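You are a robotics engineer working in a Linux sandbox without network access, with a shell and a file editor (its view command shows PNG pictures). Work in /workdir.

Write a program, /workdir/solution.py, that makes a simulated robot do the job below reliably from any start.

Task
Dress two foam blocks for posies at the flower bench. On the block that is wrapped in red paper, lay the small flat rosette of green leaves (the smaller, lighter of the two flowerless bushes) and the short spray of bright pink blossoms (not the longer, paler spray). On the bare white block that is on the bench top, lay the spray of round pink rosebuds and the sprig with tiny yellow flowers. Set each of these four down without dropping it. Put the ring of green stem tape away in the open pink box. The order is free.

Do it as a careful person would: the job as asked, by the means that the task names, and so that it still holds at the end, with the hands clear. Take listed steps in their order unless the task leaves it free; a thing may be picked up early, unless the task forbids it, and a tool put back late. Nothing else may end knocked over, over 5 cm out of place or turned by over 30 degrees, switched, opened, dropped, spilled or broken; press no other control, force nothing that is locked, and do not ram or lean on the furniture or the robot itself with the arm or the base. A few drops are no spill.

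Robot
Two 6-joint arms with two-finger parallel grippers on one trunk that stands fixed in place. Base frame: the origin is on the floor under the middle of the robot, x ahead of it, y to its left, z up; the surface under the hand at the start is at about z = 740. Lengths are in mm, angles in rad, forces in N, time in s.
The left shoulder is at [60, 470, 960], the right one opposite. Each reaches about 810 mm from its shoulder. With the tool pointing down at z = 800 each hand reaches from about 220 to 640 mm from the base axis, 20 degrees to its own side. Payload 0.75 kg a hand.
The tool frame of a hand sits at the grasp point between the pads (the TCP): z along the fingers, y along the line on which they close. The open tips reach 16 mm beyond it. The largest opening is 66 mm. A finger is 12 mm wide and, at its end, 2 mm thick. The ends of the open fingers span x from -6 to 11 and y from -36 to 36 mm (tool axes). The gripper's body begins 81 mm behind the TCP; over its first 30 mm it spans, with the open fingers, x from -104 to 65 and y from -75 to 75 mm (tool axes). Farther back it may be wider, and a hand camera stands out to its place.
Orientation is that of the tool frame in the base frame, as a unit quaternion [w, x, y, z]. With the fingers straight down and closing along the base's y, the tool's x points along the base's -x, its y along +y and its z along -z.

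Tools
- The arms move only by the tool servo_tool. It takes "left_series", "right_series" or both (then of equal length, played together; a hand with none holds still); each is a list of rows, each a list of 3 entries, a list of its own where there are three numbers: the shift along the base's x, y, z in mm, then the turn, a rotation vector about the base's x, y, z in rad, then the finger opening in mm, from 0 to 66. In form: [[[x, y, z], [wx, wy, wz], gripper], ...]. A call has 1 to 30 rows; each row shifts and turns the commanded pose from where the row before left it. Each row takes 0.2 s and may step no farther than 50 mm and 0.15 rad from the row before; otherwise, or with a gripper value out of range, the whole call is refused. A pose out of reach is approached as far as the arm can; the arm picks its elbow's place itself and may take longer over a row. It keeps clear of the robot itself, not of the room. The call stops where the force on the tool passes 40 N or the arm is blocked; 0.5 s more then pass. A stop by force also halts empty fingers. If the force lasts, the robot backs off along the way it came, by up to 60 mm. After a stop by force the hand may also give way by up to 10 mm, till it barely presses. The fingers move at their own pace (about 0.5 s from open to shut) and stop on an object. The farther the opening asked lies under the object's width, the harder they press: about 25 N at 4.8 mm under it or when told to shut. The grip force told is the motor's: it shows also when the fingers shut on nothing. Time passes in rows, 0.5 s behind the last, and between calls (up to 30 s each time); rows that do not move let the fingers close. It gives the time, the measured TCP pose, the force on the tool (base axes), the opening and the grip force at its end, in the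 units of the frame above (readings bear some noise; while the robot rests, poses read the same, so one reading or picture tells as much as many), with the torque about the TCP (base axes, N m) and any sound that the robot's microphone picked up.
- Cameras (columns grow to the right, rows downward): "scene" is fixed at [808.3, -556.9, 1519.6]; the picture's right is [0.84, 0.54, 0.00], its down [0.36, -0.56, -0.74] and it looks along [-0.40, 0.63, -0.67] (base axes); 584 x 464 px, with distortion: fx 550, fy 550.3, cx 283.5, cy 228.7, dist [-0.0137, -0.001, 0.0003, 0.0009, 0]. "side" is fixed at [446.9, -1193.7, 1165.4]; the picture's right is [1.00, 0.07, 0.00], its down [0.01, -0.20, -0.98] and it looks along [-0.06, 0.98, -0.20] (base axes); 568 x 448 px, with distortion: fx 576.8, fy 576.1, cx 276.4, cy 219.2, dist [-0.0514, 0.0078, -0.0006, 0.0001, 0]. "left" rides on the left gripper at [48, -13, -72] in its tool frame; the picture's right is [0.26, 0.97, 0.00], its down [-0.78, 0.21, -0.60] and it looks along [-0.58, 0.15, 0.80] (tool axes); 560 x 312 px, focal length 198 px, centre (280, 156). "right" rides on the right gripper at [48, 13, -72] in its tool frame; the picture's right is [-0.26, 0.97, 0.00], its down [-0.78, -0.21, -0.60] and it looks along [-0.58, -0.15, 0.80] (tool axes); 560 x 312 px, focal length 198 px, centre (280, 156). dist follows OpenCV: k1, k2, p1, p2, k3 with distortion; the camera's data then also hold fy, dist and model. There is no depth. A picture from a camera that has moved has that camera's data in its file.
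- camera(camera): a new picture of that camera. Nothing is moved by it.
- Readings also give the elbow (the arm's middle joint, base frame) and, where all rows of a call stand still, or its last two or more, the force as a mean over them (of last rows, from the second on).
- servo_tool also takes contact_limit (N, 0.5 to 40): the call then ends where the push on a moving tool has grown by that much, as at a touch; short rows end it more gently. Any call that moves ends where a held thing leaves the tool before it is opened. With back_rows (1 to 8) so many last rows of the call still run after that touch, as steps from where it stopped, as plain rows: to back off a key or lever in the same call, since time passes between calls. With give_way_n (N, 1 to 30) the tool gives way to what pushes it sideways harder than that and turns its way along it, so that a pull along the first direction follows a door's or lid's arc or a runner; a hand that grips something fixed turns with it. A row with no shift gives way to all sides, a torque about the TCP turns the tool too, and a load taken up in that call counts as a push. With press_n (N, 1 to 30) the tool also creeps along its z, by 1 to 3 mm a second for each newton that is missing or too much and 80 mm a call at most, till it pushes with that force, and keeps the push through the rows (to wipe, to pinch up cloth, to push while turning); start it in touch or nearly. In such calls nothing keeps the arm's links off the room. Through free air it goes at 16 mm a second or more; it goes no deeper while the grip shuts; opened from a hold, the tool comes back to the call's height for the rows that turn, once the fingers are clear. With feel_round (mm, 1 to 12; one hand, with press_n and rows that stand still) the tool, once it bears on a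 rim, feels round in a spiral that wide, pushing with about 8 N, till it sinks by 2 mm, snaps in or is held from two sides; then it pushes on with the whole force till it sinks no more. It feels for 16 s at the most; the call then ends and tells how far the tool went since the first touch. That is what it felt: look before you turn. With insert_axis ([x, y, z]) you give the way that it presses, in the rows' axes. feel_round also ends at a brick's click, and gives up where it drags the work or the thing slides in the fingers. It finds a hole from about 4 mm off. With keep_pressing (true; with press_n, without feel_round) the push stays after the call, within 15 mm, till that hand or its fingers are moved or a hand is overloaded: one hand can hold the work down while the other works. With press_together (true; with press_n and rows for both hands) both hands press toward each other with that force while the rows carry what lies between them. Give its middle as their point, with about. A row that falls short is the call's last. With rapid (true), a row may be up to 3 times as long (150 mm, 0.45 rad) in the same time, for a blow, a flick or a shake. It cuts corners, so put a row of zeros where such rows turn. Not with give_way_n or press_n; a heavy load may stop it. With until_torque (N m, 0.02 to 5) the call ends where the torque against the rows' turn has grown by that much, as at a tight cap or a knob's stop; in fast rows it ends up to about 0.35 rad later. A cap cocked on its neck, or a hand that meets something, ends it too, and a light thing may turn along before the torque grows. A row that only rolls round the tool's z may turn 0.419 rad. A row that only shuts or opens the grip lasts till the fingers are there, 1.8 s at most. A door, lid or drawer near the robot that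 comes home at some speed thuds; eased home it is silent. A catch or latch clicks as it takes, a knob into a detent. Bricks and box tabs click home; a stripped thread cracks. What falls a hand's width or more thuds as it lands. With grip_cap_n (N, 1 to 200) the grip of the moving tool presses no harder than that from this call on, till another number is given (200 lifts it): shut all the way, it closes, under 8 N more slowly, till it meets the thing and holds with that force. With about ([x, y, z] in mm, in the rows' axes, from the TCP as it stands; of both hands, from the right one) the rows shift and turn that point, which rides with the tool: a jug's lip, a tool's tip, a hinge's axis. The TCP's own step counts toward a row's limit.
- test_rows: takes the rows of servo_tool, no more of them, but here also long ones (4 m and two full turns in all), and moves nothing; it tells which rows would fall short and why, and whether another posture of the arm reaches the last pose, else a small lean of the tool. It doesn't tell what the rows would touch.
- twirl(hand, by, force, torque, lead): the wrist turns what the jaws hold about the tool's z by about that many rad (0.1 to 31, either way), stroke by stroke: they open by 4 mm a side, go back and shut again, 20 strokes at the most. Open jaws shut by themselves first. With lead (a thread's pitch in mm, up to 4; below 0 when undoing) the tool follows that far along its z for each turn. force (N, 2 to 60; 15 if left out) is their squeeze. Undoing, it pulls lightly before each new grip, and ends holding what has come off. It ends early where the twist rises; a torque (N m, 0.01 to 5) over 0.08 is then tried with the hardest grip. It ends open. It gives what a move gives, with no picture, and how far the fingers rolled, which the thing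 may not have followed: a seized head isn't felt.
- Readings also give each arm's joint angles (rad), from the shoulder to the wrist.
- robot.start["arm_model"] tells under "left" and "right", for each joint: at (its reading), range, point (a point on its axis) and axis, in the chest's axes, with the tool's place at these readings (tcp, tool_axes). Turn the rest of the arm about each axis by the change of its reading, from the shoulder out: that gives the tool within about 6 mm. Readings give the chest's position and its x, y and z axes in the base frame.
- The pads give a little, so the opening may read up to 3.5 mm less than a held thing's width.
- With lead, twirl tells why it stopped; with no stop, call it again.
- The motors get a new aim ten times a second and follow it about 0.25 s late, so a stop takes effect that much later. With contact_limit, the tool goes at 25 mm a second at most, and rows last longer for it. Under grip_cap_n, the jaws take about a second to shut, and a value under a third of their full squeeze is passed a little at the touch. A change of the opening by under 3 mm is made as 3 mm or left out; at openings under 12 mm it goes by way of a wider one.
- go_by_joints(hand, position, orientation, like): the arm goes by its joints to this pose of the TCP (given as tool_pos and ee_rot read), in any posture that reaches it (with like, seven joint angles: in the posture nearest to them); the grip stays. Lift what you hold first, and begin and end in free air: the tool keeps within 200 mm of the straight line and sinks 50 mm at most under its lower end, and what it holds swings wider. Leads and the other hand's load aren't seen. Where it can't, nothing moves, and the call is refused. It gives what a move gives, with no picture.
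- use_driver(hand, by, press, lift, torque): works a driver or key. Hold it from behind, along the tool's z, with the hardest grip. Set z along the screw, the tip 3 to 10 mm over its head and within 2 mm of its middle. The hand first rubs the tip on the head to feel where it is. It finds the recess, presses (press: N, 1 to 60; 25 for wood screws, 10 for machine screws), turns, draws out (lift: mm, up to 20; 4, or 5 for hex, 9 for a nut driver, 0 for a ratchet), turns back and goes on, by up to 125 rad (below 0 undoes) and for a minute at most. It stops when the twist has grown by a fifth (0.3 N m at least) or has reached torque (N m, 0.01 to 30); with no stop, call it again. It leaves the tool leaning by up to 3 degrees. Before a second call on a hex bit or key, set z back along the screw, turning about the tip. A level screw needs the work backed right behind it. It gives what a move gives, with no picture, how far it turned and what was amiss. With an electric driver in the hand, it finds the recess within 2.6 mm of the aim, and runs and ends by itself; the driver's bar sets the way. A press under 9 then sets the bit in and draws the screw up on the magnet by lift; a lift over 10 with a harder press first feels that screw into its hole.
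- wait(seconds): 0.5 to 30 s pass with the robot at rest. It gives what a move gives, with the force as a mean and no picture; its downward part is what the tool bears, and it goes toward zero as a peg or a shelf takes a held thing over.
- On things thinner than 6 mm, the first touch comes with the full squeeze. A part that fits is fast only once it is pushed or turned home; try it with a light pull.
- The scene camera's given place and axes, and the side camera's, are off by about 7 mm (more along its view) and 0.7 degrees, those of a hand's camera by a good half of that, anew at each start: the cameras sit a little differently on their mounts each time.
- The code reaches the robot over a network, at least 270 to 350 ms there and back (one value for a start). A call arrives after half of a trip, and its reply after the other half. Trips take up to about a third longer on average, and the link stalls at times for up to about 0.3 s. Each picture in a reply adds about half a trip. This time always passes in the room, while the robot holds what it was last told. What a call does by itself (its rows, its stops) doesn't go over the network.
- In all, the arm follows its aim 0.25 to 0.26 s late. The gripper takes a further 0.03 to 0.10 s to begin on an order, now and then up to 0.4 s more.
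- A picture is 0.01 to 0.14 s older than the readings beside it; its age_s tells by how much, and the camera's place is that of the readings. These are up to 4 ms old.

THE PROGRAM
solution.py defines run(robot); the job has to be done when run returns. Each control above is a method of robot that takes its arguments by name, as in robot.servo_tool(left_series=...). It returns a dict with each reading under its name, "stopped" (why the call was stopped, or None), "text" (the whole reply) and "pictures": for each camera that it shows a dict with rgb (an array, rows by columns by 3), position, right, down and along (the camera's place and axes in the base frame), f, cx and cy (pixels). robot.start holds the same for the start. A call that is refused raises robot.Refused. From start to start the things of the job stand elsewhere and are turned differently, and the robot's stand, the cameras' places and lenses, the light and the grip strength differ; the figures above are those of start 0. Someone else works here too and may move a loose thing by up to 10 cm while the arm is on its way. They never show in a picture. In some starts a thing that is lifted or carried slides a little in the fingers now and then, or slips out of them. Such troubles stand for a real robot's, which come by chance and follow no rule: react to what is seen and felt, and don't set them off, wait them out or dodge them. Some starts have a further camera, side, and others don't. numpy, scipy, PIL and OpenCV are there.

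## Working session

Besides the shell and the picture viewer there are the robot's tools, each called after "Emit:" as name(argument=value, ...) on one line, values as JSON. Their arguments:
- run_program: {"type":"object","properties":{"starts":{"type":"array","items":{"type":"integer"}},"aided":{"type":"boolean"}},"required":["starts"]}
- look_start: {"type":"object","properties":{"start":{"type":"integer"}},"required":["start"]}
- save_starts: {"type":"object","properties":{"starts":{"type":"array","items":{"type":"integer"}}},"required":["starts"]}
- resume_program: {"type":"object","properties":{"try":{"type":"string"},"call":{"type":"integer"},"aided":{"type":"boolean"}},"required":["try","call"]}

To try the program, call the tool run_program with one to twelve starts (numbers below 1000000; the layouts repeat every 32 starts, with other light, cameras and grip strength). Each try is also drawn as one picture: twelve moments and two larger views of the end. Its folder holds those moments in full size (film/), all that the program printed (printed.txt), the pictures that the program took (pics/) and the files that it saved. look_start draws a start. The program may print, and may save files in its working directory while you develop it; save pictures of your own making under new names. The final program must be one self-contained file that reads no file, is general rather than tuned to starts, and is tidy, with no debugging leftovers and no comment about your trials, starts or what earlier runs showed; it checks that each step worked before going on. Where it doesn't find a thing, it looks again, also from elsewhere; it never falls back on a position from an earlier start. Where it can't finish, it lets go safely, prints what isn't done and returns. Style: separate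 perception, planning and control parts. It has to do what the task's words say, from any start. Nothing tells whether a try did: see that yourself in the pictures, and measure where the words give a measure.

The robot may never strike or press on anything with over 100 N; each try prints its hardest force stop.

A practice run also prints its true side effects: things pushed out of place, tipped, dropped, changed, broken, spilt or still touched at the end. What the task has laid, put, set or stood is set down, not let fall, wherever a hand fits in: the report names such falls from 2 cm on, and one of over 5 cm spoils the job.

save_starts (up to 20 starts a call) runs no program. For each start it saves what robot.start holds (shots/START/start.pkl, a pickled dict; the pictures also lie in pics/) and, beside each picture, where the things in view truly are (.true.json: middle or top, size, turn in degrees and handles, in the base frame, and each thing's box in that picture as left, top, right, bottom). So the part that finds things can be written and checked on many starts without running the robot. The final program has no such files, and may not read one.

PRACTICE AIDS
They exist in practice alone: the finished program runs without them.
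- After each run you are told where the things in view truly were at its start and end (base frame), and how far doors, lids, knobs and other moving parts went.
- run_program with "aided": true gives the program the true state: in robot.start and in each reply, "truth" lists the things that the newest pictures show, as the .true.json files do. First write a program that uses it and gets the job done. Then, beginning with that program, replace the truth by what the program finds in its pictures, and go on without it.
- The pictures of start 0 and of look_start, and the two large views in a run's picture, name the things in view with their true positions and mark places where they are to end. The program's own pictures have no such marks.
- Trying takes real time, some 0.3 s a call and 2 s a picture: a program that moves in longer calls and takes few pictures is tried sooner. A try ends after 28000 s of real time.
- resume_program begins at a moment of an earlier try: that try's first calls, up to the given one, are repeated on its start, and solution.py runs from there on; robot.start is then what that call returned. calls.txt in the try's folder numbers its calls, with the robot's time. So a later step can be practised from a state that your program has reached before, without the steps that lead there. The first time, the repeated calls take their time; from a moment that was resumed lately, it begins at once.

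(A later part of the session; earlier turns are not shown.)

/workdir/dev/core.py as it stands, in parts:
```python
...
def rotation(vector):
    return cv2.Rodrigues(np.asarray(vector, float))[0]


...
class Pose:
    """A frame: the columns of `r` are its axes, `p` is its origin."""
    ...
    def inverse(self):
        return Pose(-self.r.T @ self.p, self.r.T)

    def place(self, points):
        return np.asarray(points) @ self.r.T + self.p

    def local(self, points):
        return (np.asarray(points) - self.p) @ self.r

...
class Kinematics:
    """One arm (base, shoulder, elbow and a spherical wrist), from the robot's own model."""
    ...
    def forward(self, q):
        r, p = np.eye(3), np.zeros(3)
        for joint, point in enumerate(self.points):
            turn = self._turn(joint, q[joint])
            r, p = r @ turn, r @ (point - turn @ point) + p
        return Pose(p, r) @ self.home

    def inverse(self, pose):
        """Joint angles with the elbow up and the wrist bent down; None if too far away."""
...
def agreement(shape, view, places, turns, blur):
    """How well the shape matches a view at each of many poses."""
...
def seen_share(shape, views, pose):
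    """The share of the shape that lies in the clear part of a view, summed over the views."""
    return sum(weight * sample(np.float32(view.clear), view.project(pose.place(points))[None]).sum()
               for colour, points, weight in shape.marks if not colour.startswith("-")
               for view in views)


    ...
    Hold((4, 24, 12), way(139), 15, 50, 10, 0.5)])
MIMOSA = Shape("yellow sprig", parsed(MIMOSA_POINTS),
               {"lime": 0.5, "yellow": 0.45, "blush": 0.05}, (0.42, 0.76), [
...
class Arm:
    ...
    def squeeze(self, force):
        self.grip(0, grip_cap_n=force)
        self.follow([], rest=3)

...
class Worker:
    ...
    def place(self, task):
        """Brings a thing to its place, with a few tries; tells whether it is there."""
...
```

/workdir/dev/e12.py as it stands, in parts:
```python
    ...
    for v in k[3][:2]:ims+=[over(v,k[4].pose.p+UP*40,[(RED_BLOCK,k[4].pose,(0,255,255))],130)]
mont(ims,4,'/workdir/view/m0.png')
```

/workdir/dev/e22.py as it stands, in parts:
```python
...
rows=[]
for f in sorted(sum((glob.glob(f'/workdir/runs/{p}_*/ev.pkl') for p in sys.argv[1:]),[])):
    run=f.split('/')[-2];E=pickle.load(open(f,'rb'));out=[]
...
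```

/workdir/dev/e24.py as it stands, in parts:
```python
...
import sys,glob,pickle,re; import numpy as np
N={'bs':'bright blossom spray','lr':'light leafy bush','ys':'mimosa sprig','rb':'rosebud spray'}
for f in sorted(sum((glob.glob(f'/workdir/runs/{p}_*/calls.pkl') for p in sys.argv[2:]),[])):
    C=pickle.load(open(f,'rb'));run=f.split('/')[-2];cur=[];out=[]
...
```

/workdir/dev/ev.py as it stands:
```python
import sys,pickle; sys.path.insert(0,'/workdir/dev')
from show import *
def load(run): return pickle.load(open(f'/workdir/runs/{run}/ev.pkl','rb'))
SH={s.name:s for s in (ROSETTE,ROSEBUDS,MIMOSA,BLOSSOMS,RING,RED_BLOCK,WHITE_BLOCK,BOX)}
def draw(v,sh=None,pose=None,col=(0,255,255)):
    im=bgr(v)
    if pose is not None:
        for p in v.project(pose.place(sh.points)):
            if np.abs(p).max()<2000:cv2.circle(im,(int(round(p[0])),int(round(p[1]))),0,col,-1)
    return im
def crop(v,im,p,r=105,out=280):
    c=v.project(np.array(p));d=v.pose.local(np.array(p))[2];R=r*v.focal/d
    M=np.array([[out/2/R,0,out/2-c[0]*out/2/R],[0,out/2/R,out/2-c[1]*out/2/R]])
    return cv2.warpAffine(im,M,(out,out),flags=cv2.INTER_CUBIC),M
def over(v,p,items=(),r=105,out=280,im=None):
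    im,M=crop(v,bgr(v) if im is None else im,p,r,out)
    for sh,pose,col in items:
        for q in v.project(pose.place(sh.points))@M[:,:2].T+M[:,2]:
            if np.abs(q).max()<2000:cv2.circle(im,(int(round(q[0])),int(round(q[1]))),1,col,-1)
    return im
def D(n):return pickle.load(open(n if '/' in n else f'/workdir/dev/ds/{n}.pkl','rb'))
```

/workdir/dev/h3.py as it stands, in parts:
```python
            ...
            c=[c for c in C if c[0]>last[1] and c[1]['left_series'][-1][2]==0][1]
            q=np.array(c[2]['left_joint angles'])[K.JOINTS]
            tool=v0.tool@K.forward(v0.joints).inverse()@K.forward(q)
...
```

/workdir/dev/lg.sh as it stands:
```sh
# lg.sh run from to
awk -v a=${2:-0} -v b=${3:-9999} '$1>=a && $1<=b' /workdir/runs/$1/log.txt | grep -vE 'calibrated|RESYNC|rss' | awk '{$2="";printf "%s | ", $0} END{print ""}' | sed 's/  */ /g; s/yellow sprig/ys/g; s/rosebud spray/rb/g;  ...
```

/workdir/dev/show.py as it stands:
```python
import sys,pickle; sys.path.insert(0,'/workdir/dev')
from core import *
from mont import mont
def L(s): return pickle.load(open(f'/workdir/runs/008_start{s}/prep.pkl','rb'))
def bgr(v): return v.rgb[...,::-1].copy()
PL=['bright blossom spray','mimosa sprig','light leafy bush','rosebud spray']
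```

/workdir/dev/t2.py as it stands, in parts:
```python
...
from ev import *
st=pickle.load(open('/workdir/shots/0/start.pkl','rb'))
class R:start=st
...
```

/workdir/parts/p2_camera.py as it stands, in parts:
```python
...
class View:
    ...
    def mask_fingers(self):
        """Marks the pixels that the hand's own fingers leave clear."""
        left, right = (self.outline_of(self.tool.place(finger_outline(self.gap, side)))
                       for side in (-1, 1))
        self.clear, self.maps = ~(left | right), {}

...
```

```bash
cd /workdir; sh dev/lg.sh 026_start96 70 135 | tr '|' '\n' | cut -c1-150 | head -30; for r in 025_start93 026_start94 026_start98 024_start78; do echo $r; grep -A5 -m1 -E 'let go gap[6-8].*,(79|8[0-3])[0-9],' runs/$r/log.txt | cut -c1-130; done
```

```text
75 grasp bs hold-47,8,50 c0.5 lean18 slack0.21 side-30 
 85 squeeze gap12.7 
 86 ~ blossom 685,221,766,-91,9 -> 678,225,776,-90,8 
 94 let go gap6.8 322,29,823,98,34 plan -5,12,41 y-60 
 95 ~ blossom 322,29,823,98,34 -> 321,30,826,97,35 
 96 ~ blossom 321,30,826,97,35 -> 322,58,797,68,8 
 102 PLACED bs False est -28,7,29 y-96 t17 true -33,3,36 t8 
 106 grasp bs hold-47,8,50 c0.7 lean6 slack0.29 side-40 
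 116 ~ blossom 322,58,797,68,8 -> 321,55,797,69,7 
 117 squeeze gap13.0 
 118 ~ blossom 320,54,798,70,5 -> 316,56,819,72,3 
 127 let go gap9.3 289,39,808,-74,13 plan 5,-16,40 y120 
 128 ~ blossom 289,39,808,-74,13 -> 288,43,808,-74,12 
 135 PLACED bs True est -4,-21,38 y122 t2 true -12,-23,46 t8 
 
025_start93
 79 t194 let go gap6.4 368,78,834,-100,53 plan 7,-15,42 y120
 81 t197   ~ blossom 366,79,833,-103,54 -> 364,64,800,-123,3
 87 t210 PLACED blossom spray True est 23,-14,33 y78 t11 true 25,-13,39 t3
 91 t220 grasp leaf rosette hold15,47,27 c0.0 lean0 slack0.31 side-48
103 t242  squeeze gap46.0
104 t244   ~ leaf 284,300,766,179,3 -> 278,302,800,179,2
026_start94
 91 t227 let go gap7.5 396,91,824,-160,37 plan -5,13,42 y-60
 92 t228   ~ blossom 396,91,824,-160,37 -> 394,94,826,-162,44
 93 t231   ~ blossom 394,94,826,-162,44 -> 387,71,805,-158,5
 99 t242 PLACED blossom spray True est -16,-10,40 y-67 t4 true -12,-8,44 t5
103 t253 grasp leaf rosette hold0,-8,42 c2.4 lean6 slack0.61 side-12
112 t270   ~ leaf 281,234,766,0,2 -> 276,236,766,-6,2
026_start98
 93 t212 let go gap8.2 356,75,822,159,35 plan -6,15,39 y-60
 95 t216   ~ blossom 354,77,822,159,36 -> 353,77,807,149,8
101 t226 identify blossom spray 2 L0.75 seen2.0 at 351,84,780 y-120 t1 true 353,77,807,149,8
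101 t226 PLACED blossom spray True est -10,11,40 y-75 t1 true -9,11,46 t8
105 t236 grasp leaf rosette hold15,47,27 c0.0 lean0 slack0.25 side47
117 t260  squeeze gap45.6
024_start78
 81 t184 let go gap7.8 336,94,814,98,24 plan -7,15,38 y-60
 82 t186   ~ blossom 336,94,814,98,24 -> 335,94,819,98,24
 83 t188   ~ blossom 335,94,819,98,24 -> 335,95,807,89,8
 89 t200 PLACED blossom spray True est -2,12,39 y-70 t2 true 0,13,46 t8
 93 t210 grasp leaf rosette hold15,47,27 c0.1 lean0 slack0.26 side48
103 t231  squeeze gap47.7
```

```bash
cd /workdir; cat > dev/e25.py <<'E'
"""Extracts in-hand views with the assumed pose of the load."""
import sys,glob,os; sys.path.insert(0,'/workdir/dev')
from ev import *
NAME={'blossom spray':'bright blossom spray','yellow sprig':'mimosa sprig','leaf rosette':'light leafy bush','rosebud spray':'rosebud spray'}
out=[]
for f in sorted(sum((glob.glob(f'/workdir/runs/{p}_*/ev.pkl') for p in sys.argv[1:]),[])):
    run=f.split('/')[-2];E=pickle.load(open(f,'rb'));C={c[0]:c for c in pickle.load(open(f.replace('ev.pkl','calls.pkl'),'rb'))};last=None
    for e in E:
        if e[0]!='moved':continue
        if e[2] in NAME:last=e;continue
        v=e[3][0]
        if last and v.gap<55 and 'block' in e[2] and e[1]-last[1]<16:
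            sq=[n for n in sorted(C) if n>last[1] and C[n][1].get('grip_cap_n')][0]+1
            u=last[3][0];J=np.array(C[sq][2]['left_joint angles'])[Kinematics.JOINTS]
            st=pickle.load(open('/workdir/shots/0/start.pkl','rb'));K=Kinematics(st,'left')
            a=K.forward(u.joints);b=K.forward(J)
            tool=Pose(u.tool.p+b.p-a.p,b.r@a.r.T@u.tool.r)
            v.mask_fingers();v.maps={}
            out.append(dict(run=run,n=e[1],name=last[2],view=v,in_hand=tool.inverse()@last[4],true=e[5][NAME[last[2]]],true0=last[5][NAME[last[2]]],pose0=last[4],tool0=tool));last=None
pickle.dump(out,open('/workdir/dev/inhand.pkl','wb'));print(len(out))
E
OMP_NUM_THREADS=1 python3 dev/e25.py 022 024 025 026
cat > dev/t1.py <<'E'
import sys; sys.path.insert(0,'/workdir/dev')
from ev import *
H=[h for h in pickle.load(open('/workdir/dev/inhand.pkl','rb')) if h['name']=='blossom spray']
H.sort(key=lambda h:h['true'][4]);H=H[:2]+H[14:16]+H[-5:]
ims=[]
for h in H:
    im=draw(h['view'],BLOSSOMS,h['view'].tool@h['in_hand'])[:260,100:460].copy();cv2.putText(im,f"{h['run']} t{h['true'][4]:.0f}",(3,14),0,.45,(255,255,255));ims.append(im)
cv2.imwrite('/workdir/view/m0.png',np.vstack([np.hstack(ims[i:i+3]) for i in (0,3,6)]))
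E
OMP_NUM_THREADS=1 python3 dev/t1.py
```

```text
128
```

View /workdir/view/m0.png

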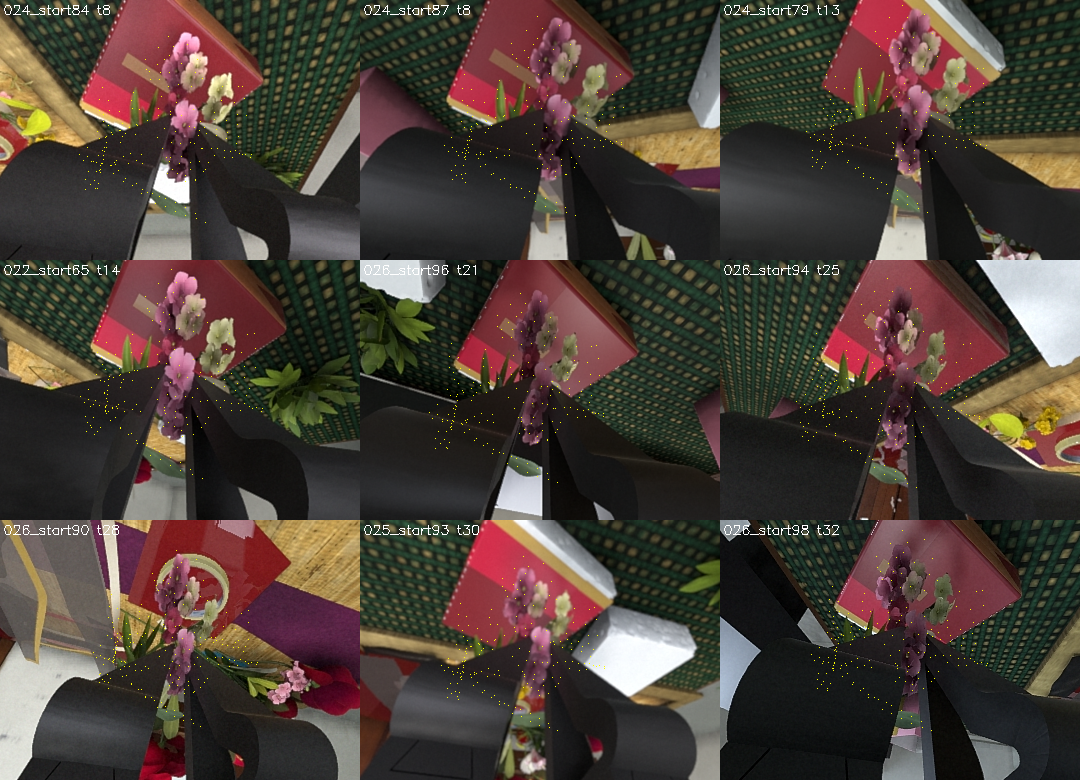

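```bash
cd /workdir; cat > dev/e26.py <<'E'
"""Pivot of the load about the closing axis: estimate against truth."""
import sys; sys.path.insert(0,'/workdir/dev')
from ev import *
H=pickle.load(open('/workdir/dev/inhand.pkl','rb'))
def pivoted(shape,view,in_hand,spot):
    pivot=in_hand.place(spot)
    A=np.radians(np.arange(-45,46,3));S=np.array([[x,0,z] for x in(-6,-3,0,3,6) for z in(-3,0,3,6)],float)
    S=np.array([s+[0,y,0] for s in S for y in (-3,0,3)])
    best=[]
    for a in A:
        r=rotation([0,a,0]);places=view.tool.place(pivot+S+r@(in_hand.p-pivot));turns=np.repeat((view.tool.r@r@in_hand.r)[None],len(S),0)
        sc=agreement(shape,view,places,turns,1.6)-0.0004*(S**2).sum(1)
        best.append((sc.max(),a,S[sc.argmax()]))
    return best
for h in sorted([h for h in H if h['name']==sys.argv[1]],key=lambda h:h['true'][4]):
    sh=SH[h['name']];v=h['view'];ih=h['in_hand'];spot=min((k.spot for k in sh.holds),key=lambda s:np.linalg.norm(ih.place(s)))
    b=pivoted(sh,v,ih,np.array(spot,float));k=max(b,key=lambda x:x[0]);z=b[len(b)//2]
    c0=h['tool0'].local(h['true0'][:3]);c1=v.tool.local(h['true'][:3])
    r=rotation([0,k[1],0]);P=v.tool.r@r@ih.r
    print(h['run'][:3],h['run'][9:].rjust(3),f"t{h['true0'][4]:.0f}>{h['true'][4]:.0f} gap{v.gap:.1f} est{np.degrees(k[1]):.0f} s{k[0]:.2f} (0:{z[0]:.2f}) sh{k[2]} tilt{np.degrees(np.arccos(P[2,2])):.0f} seen{seen_share(sh,[v],v.tool@ih):.2f} c{c0.round()}>{c1.round()}")
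E
OMP_NUM_THREADS=1 python3 dev/e26.py 'blossom spray'
```

```text
024  84 t9>8 gap9.9 est-21 s0.02 (0:0.01) sh[3. 0. 3.] tilt23 seen0.41 c[-37.  -1.  38.]>[-31.   4.  38.]
024  87 t9>8 gap9.4 est-36 s0.00 (0:-0.01) sh[3. 3. 3.] tilt34 seen0.38 c[-40.  -3.  43.]>[-40.   5.  42.]
025  90 t9>8 gap7.3 est-21 s-0.01 (0:-0.02) sh[0. 3. 3.] tilt20 seen0.34 c[-47.   3.  38.]>[-45.  10.  37.]
022  83 t9>9 gap9.3 est-30 s0.03 (0:0.00) sh[3. 3. 3.] tilt30 seen0.35 c[-29. -10.  38.]>[-24.   1.  34.]
024  86 t9>10 gap9.6 est-27 s0.03 (0:-0.00) sh[0. 3. 0.] tilt27 seen0.38 c[-38.  -1.  45.]>[-38.  -1.  43.]
025  99 t9>10 gap9.4 est-6 s0.01 (0:0.00) sh[0. 3. 0.] tilt5 seen0.38 c[-22.   4.  41.]>[-24.   4.  40.]
026  90 t9>10 gap7.5 est-36 s-0.03 (0:-0.07) sh[0. 3. 0.] tilt34 seen0.58 c[-7. 17. 47.]>[-9. 14. 47.]
022  64 t9>11 gap9.7 est-27 s0.04 (0:0.02) sh[3. 3. 3.] tilt28 seen0.39 c[-36.   9.  39.]>[-42.   6.  39.]
022  68 t9>11 gap8.8 est-21 s0.03 (0:0.02) sh[0. 3. 3.] tilt20 seen0.39 c[-27.  -6.  42.]>[-33.  -5.  42.]
024  81 t9>11 gap9.1 est-24 s-0.01 (0:-0.03) sh[0. 3. 0.] tilt23 seen0.37 c[-25.  -1.  39.]>[-34.  -4.  42.]
025  91 t9>11 gap9.6 est-9 s0.01 (0:-0.00) sh[0. 0. 3.] tilt11 seen0.43 c[-41.   9.  39.]>[-45.  -4.  39.]
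026 101 t9>11 gap9.8 est-15 s-0.00 (0:-0.01) sh[0. 3. 0.] tilt14 seen0.42 c[-35.   5.  44.]>[-34.  10.  42.]
026  95 t9>12 gap9.6 est-27 s0.04 (0:0.02) sh[3. 0. 3.] tilt28 seen0.34 c[-36.  -9.  39.]>[-28.   0.  35.]
026  96 t8>12 gap9.3 est-3 s0.02 (0:0.02) sh[3. 3. 0.] tilt4 seen0.39 c[-40.  -5.  28.]>[-48.  12.  28.]
024  79 t9>13 gap9.9 est-33 s0.04 (0:0.01) sh[6. 0. 3.] tilt33 seen0.38 c[-30.   4.  38.]>[-31.   5.  37.]
022  65 t9>14 gap9.7 est-12 s0.04 (0:0.02) sh[ 3. -3.  0.] tilt13 seen0.48 c[-32.   4.  42.]>[-35.   5.  39.]
022  67 t9>14 gap9.9 est-3 s-0.01 (0:-0.01) sh[ 0.  0. -3.] tilt4 seen0.44 c[-25.   4.  37.]>[-35.  -2.  41.]
025 100 t9>15 gap8.2 est-27 s-0.00 (0:-0.02) sh[0. 3. 0.] tilt27 seen0.32 c[-30.  -6.  36.]>[-46.  -1.  41.]
026  88 t9>15 gap9.8 est-36 s0.04 (0:0.02) sh[ 6. -3.  3.] tilt36 seen0.38 c[-32.  11.  42.]>[-37.   7.  41.]
026  97 t9>15 gap9.6 est-39 s0.02 (0:-0.00) sh[6. 0. 3.] tilt40 seen0.36 c[-35.  -1.  40.]>[-36.   1.  37.]
024  80 t9>16 gap10.1 est0 s-0.04 (0:-0.04) sh[-3.  0.  0.] tilt3 seen0.46 c[-31.  15.  40.]>[-29.   3.  38.]
022  66 t9>17 gap9.4 est-27 s-0.02 (0:-0.04) sh[0. 0. 0.] tilt27 seen0.39 c[-33.  -6.  42.]>[-40.   6.  42.]
022  69 t9>17 gap9.2 est3 s0.01 (0:-0.00) sh[-6.  0. -3.] tilt5 seen0.45 c[-40.   3.  40.]>[-41.   7.  37.]
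022  82 t9>17 gap9.4 est-33 s0.03 (0:0.00) sh[6. 0. 6.] tilt34 seen0.37 c[-30. -13.  37.]>[-22.  -0.  33.]
025  92 t9>18 gap10.0 est-33 s-0.02 (0:-0.04) sh[3. 0. 3.] tilt35 seen0.50 c[-41.   8.  48.]>[-23.   8.  35.]
025  89 t9>19 gap10.1 est-3 s-0.01 (0:-0.01) sh[-3.  3.  0.] tilt3 seen0.45 c[-35.   2.  46.]>[-36.   8.  39.]
024  85 t9>20 gap9.9 est-36 s0.01 (0:-0.02) sh[3. 0. 3.] tilt38 seen0.43 c[-40.   8.  40.]>[-30.   3.  32.]
024  78 t9>21 gap7.8 est-45 s-0.02 (0:-0.06) sh[-3.  0.  0.] tilt48 seen0.38 c[-32. -18.  41.]>[-41.  12.  42.]
026  96 t9>21 gap7.2 est-45 s-0.04 (0:-0.06) sh[0. 3. 0.] tilt47 seen0.41 c[-38.  10.  37.]>[-31. -10.  33.]
026  94 t9>25 gap7.5 est-27 s-0.01 (0:-0.04) sh[3. 0. 0.] tilt26 seen0.42 c[-26.   2.  39.]>[-35.  -9.  37.]
026  90 t9>28 gap7.1 est-15 s-0.01 (0:-0.02) sh[3. 0. 0.] tilt15 seen0.46 c[-32.   7.  51.]>[-36.  -8.  48.]
025  93 t9>30 gap7.4 est-18 s0.03 (0:-0.00) sh[0. 0. 3.] tilt18 seen0.37 c[-37.   6.  45.]>[-45.  -1.  37.]
026  98 t9>32 gap8.0 est-45 s-0.03 (0:-0.05) sh[-3. -3.  0.] tilt45 seen0.37 c[-33.  -7.  41.]>[-42.  -1.  39.]
```

```bash
cd /workdir; ls dev | tr '\n' ' '; cat dev/sol_spy.py; cat runs/021_start18/solution.py | head -60; grep -A22 '^BLOSSOMS_POINTS' parts/p4a_points.py
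```

```text
__pycache__ bs clean.py clouds1.pkl collect.py colstat.py core.py cs ds ds.py e1.py e10.py e11.py e12.py e13.py e14.py e15.py e16.py e17.py e18.py e19.py e2.py e20.py e21.py e22.py e23.py e24.py e25.py e26.py e3.py e4.py e5.py e6.py e7.py e8.py e9.py edit.py ev.py extra.py fitm.py h2.py h3.py h4.py h5.py held.pkl inhand.pkl jumps.py lg.sh lib0.py lib1.py mk.sh mkshapes.py mock.py mont.py mvs.py parts_v016 parts_v017 parts_v021 parts_v023 prep.py second.pkl sfm.py show.py sm.sh sol_023.py sol_spy.py spy.py t1.py t10.py t2.py t3.py t4.py t5.py t6.py t7.py t8.py t9.py tab.py top.py trial.py x1.py x2.py x3.py import sys; sys.path.insert(0,'/workdir/dev')
from spy import run
import sys
sys.path.insert(0, '/workdir/dev')
import spy
from x3 import *
def run(robot):
    H=lambda az,x,y,o=38,d=12:Hold((x,y,50),way(az),4.2,o,d,0)
    A,B,C=H(100,-38,11),H(100,-33,12),H(100,-43,9)
    spy.run(robot,job_for([(A,1,0),(A,0,0),(B,1,0),(B,0,0),(C,1,0),(C,0,0),(A,1,8),(A,0,8),(B,1,8),(B,0,8),(C,0,8),(C,1,8)]))
BLOSSOMS_POINTS = {
    "leaf": """
        -44,-22,19 -43,-27,28 -39,-42,16 -39,-37,16 -39,-22,20 -39,-17,32 -37,-25,31 -35,-38,24
        -34,-42,20 -34,-36,19 -33,-18,34 -32,-18,47 -32,-12,47 -31,-35,28 -30,-24,32 -28,-28,28
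        -28,-22,47 -27,-40,22 -26,-15,47 -25,-34,28 -21,-28,27 -21,-27,45 -21,-20,46 -18,-39,27
        -17,-37,34 -15,-31,45 -15,-26,48 -13,-31,25 -12,-14,39 -9,-30,47 -6,-48,18 4,-47,21
        11,-38,26 17,-39,24 22,-44,22 24,-51,20""",
    "sage": """
        -19,-4,62 -19,3,64 -18,-10,60 -17,9,65 -16,-40,40 -16,-14,56 -15,-21,53 -14,0,61 -14,15,66
        -13,-43,43 -13,-7,59 -12,-39,49 -11,-44,49 -10,4,65 -10,21,67 -9,-40,53 -9,-17,54
        -9,-11,58 -9,10,67 -8,-23,51 -8,-2,63 -7,16,68 -4,23,68""",
    "pink": """
        -74,-5,5 -72,5,5 -71,-9,11 -71,-2,8 -69,-5,17 -66,-2,23 -65,-15,12 -64,-9,14 -59,-13,13
        -59,3,35 -58,-7,17 -57,-2,20 -57,1,41 -57,11,36 -56,-16,6 -56,6,40 -55,-5,27 -54,-1,47
        -54,4,48 -54,15,40 -53,10,43 -52,-13,9 -52,11,52 -51,7,52 -50,15,45 -48,-6,28 -47,-4,47
        -46,3,48 -46,14,47 -45,8,55 -42,-1,49 -41,3,53 -41,18,45 -40,13,54 -38,18,51 -37,8,53
        -35,3,51 -34,14,54 -32,21,53 -31,5,53 -31,24,46 -29,12,55 -27,18,55 -26,3,53 -26,8,52
        -24,1,41 -24,24,46 -23,13,55 -19,19,51""",
    "cream": """
        -71,10,17 -67,30,28 -66,23,28 -64,34,22 -63,23,34 -63,29,34 -60,36,26 -58,32,36 -57,21,36
        -55,38,32 -54,28,37 -50,23,33 -50,35,34 -16,43,6 -11,53,4 -9,44,6 -3,54,4 3,-55,29
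        7,-59,30 12,-55,27 22,-54,41 23,-59,37 25,-49,38 27,-58,43 28,-51,41""",
    "plain": """
```

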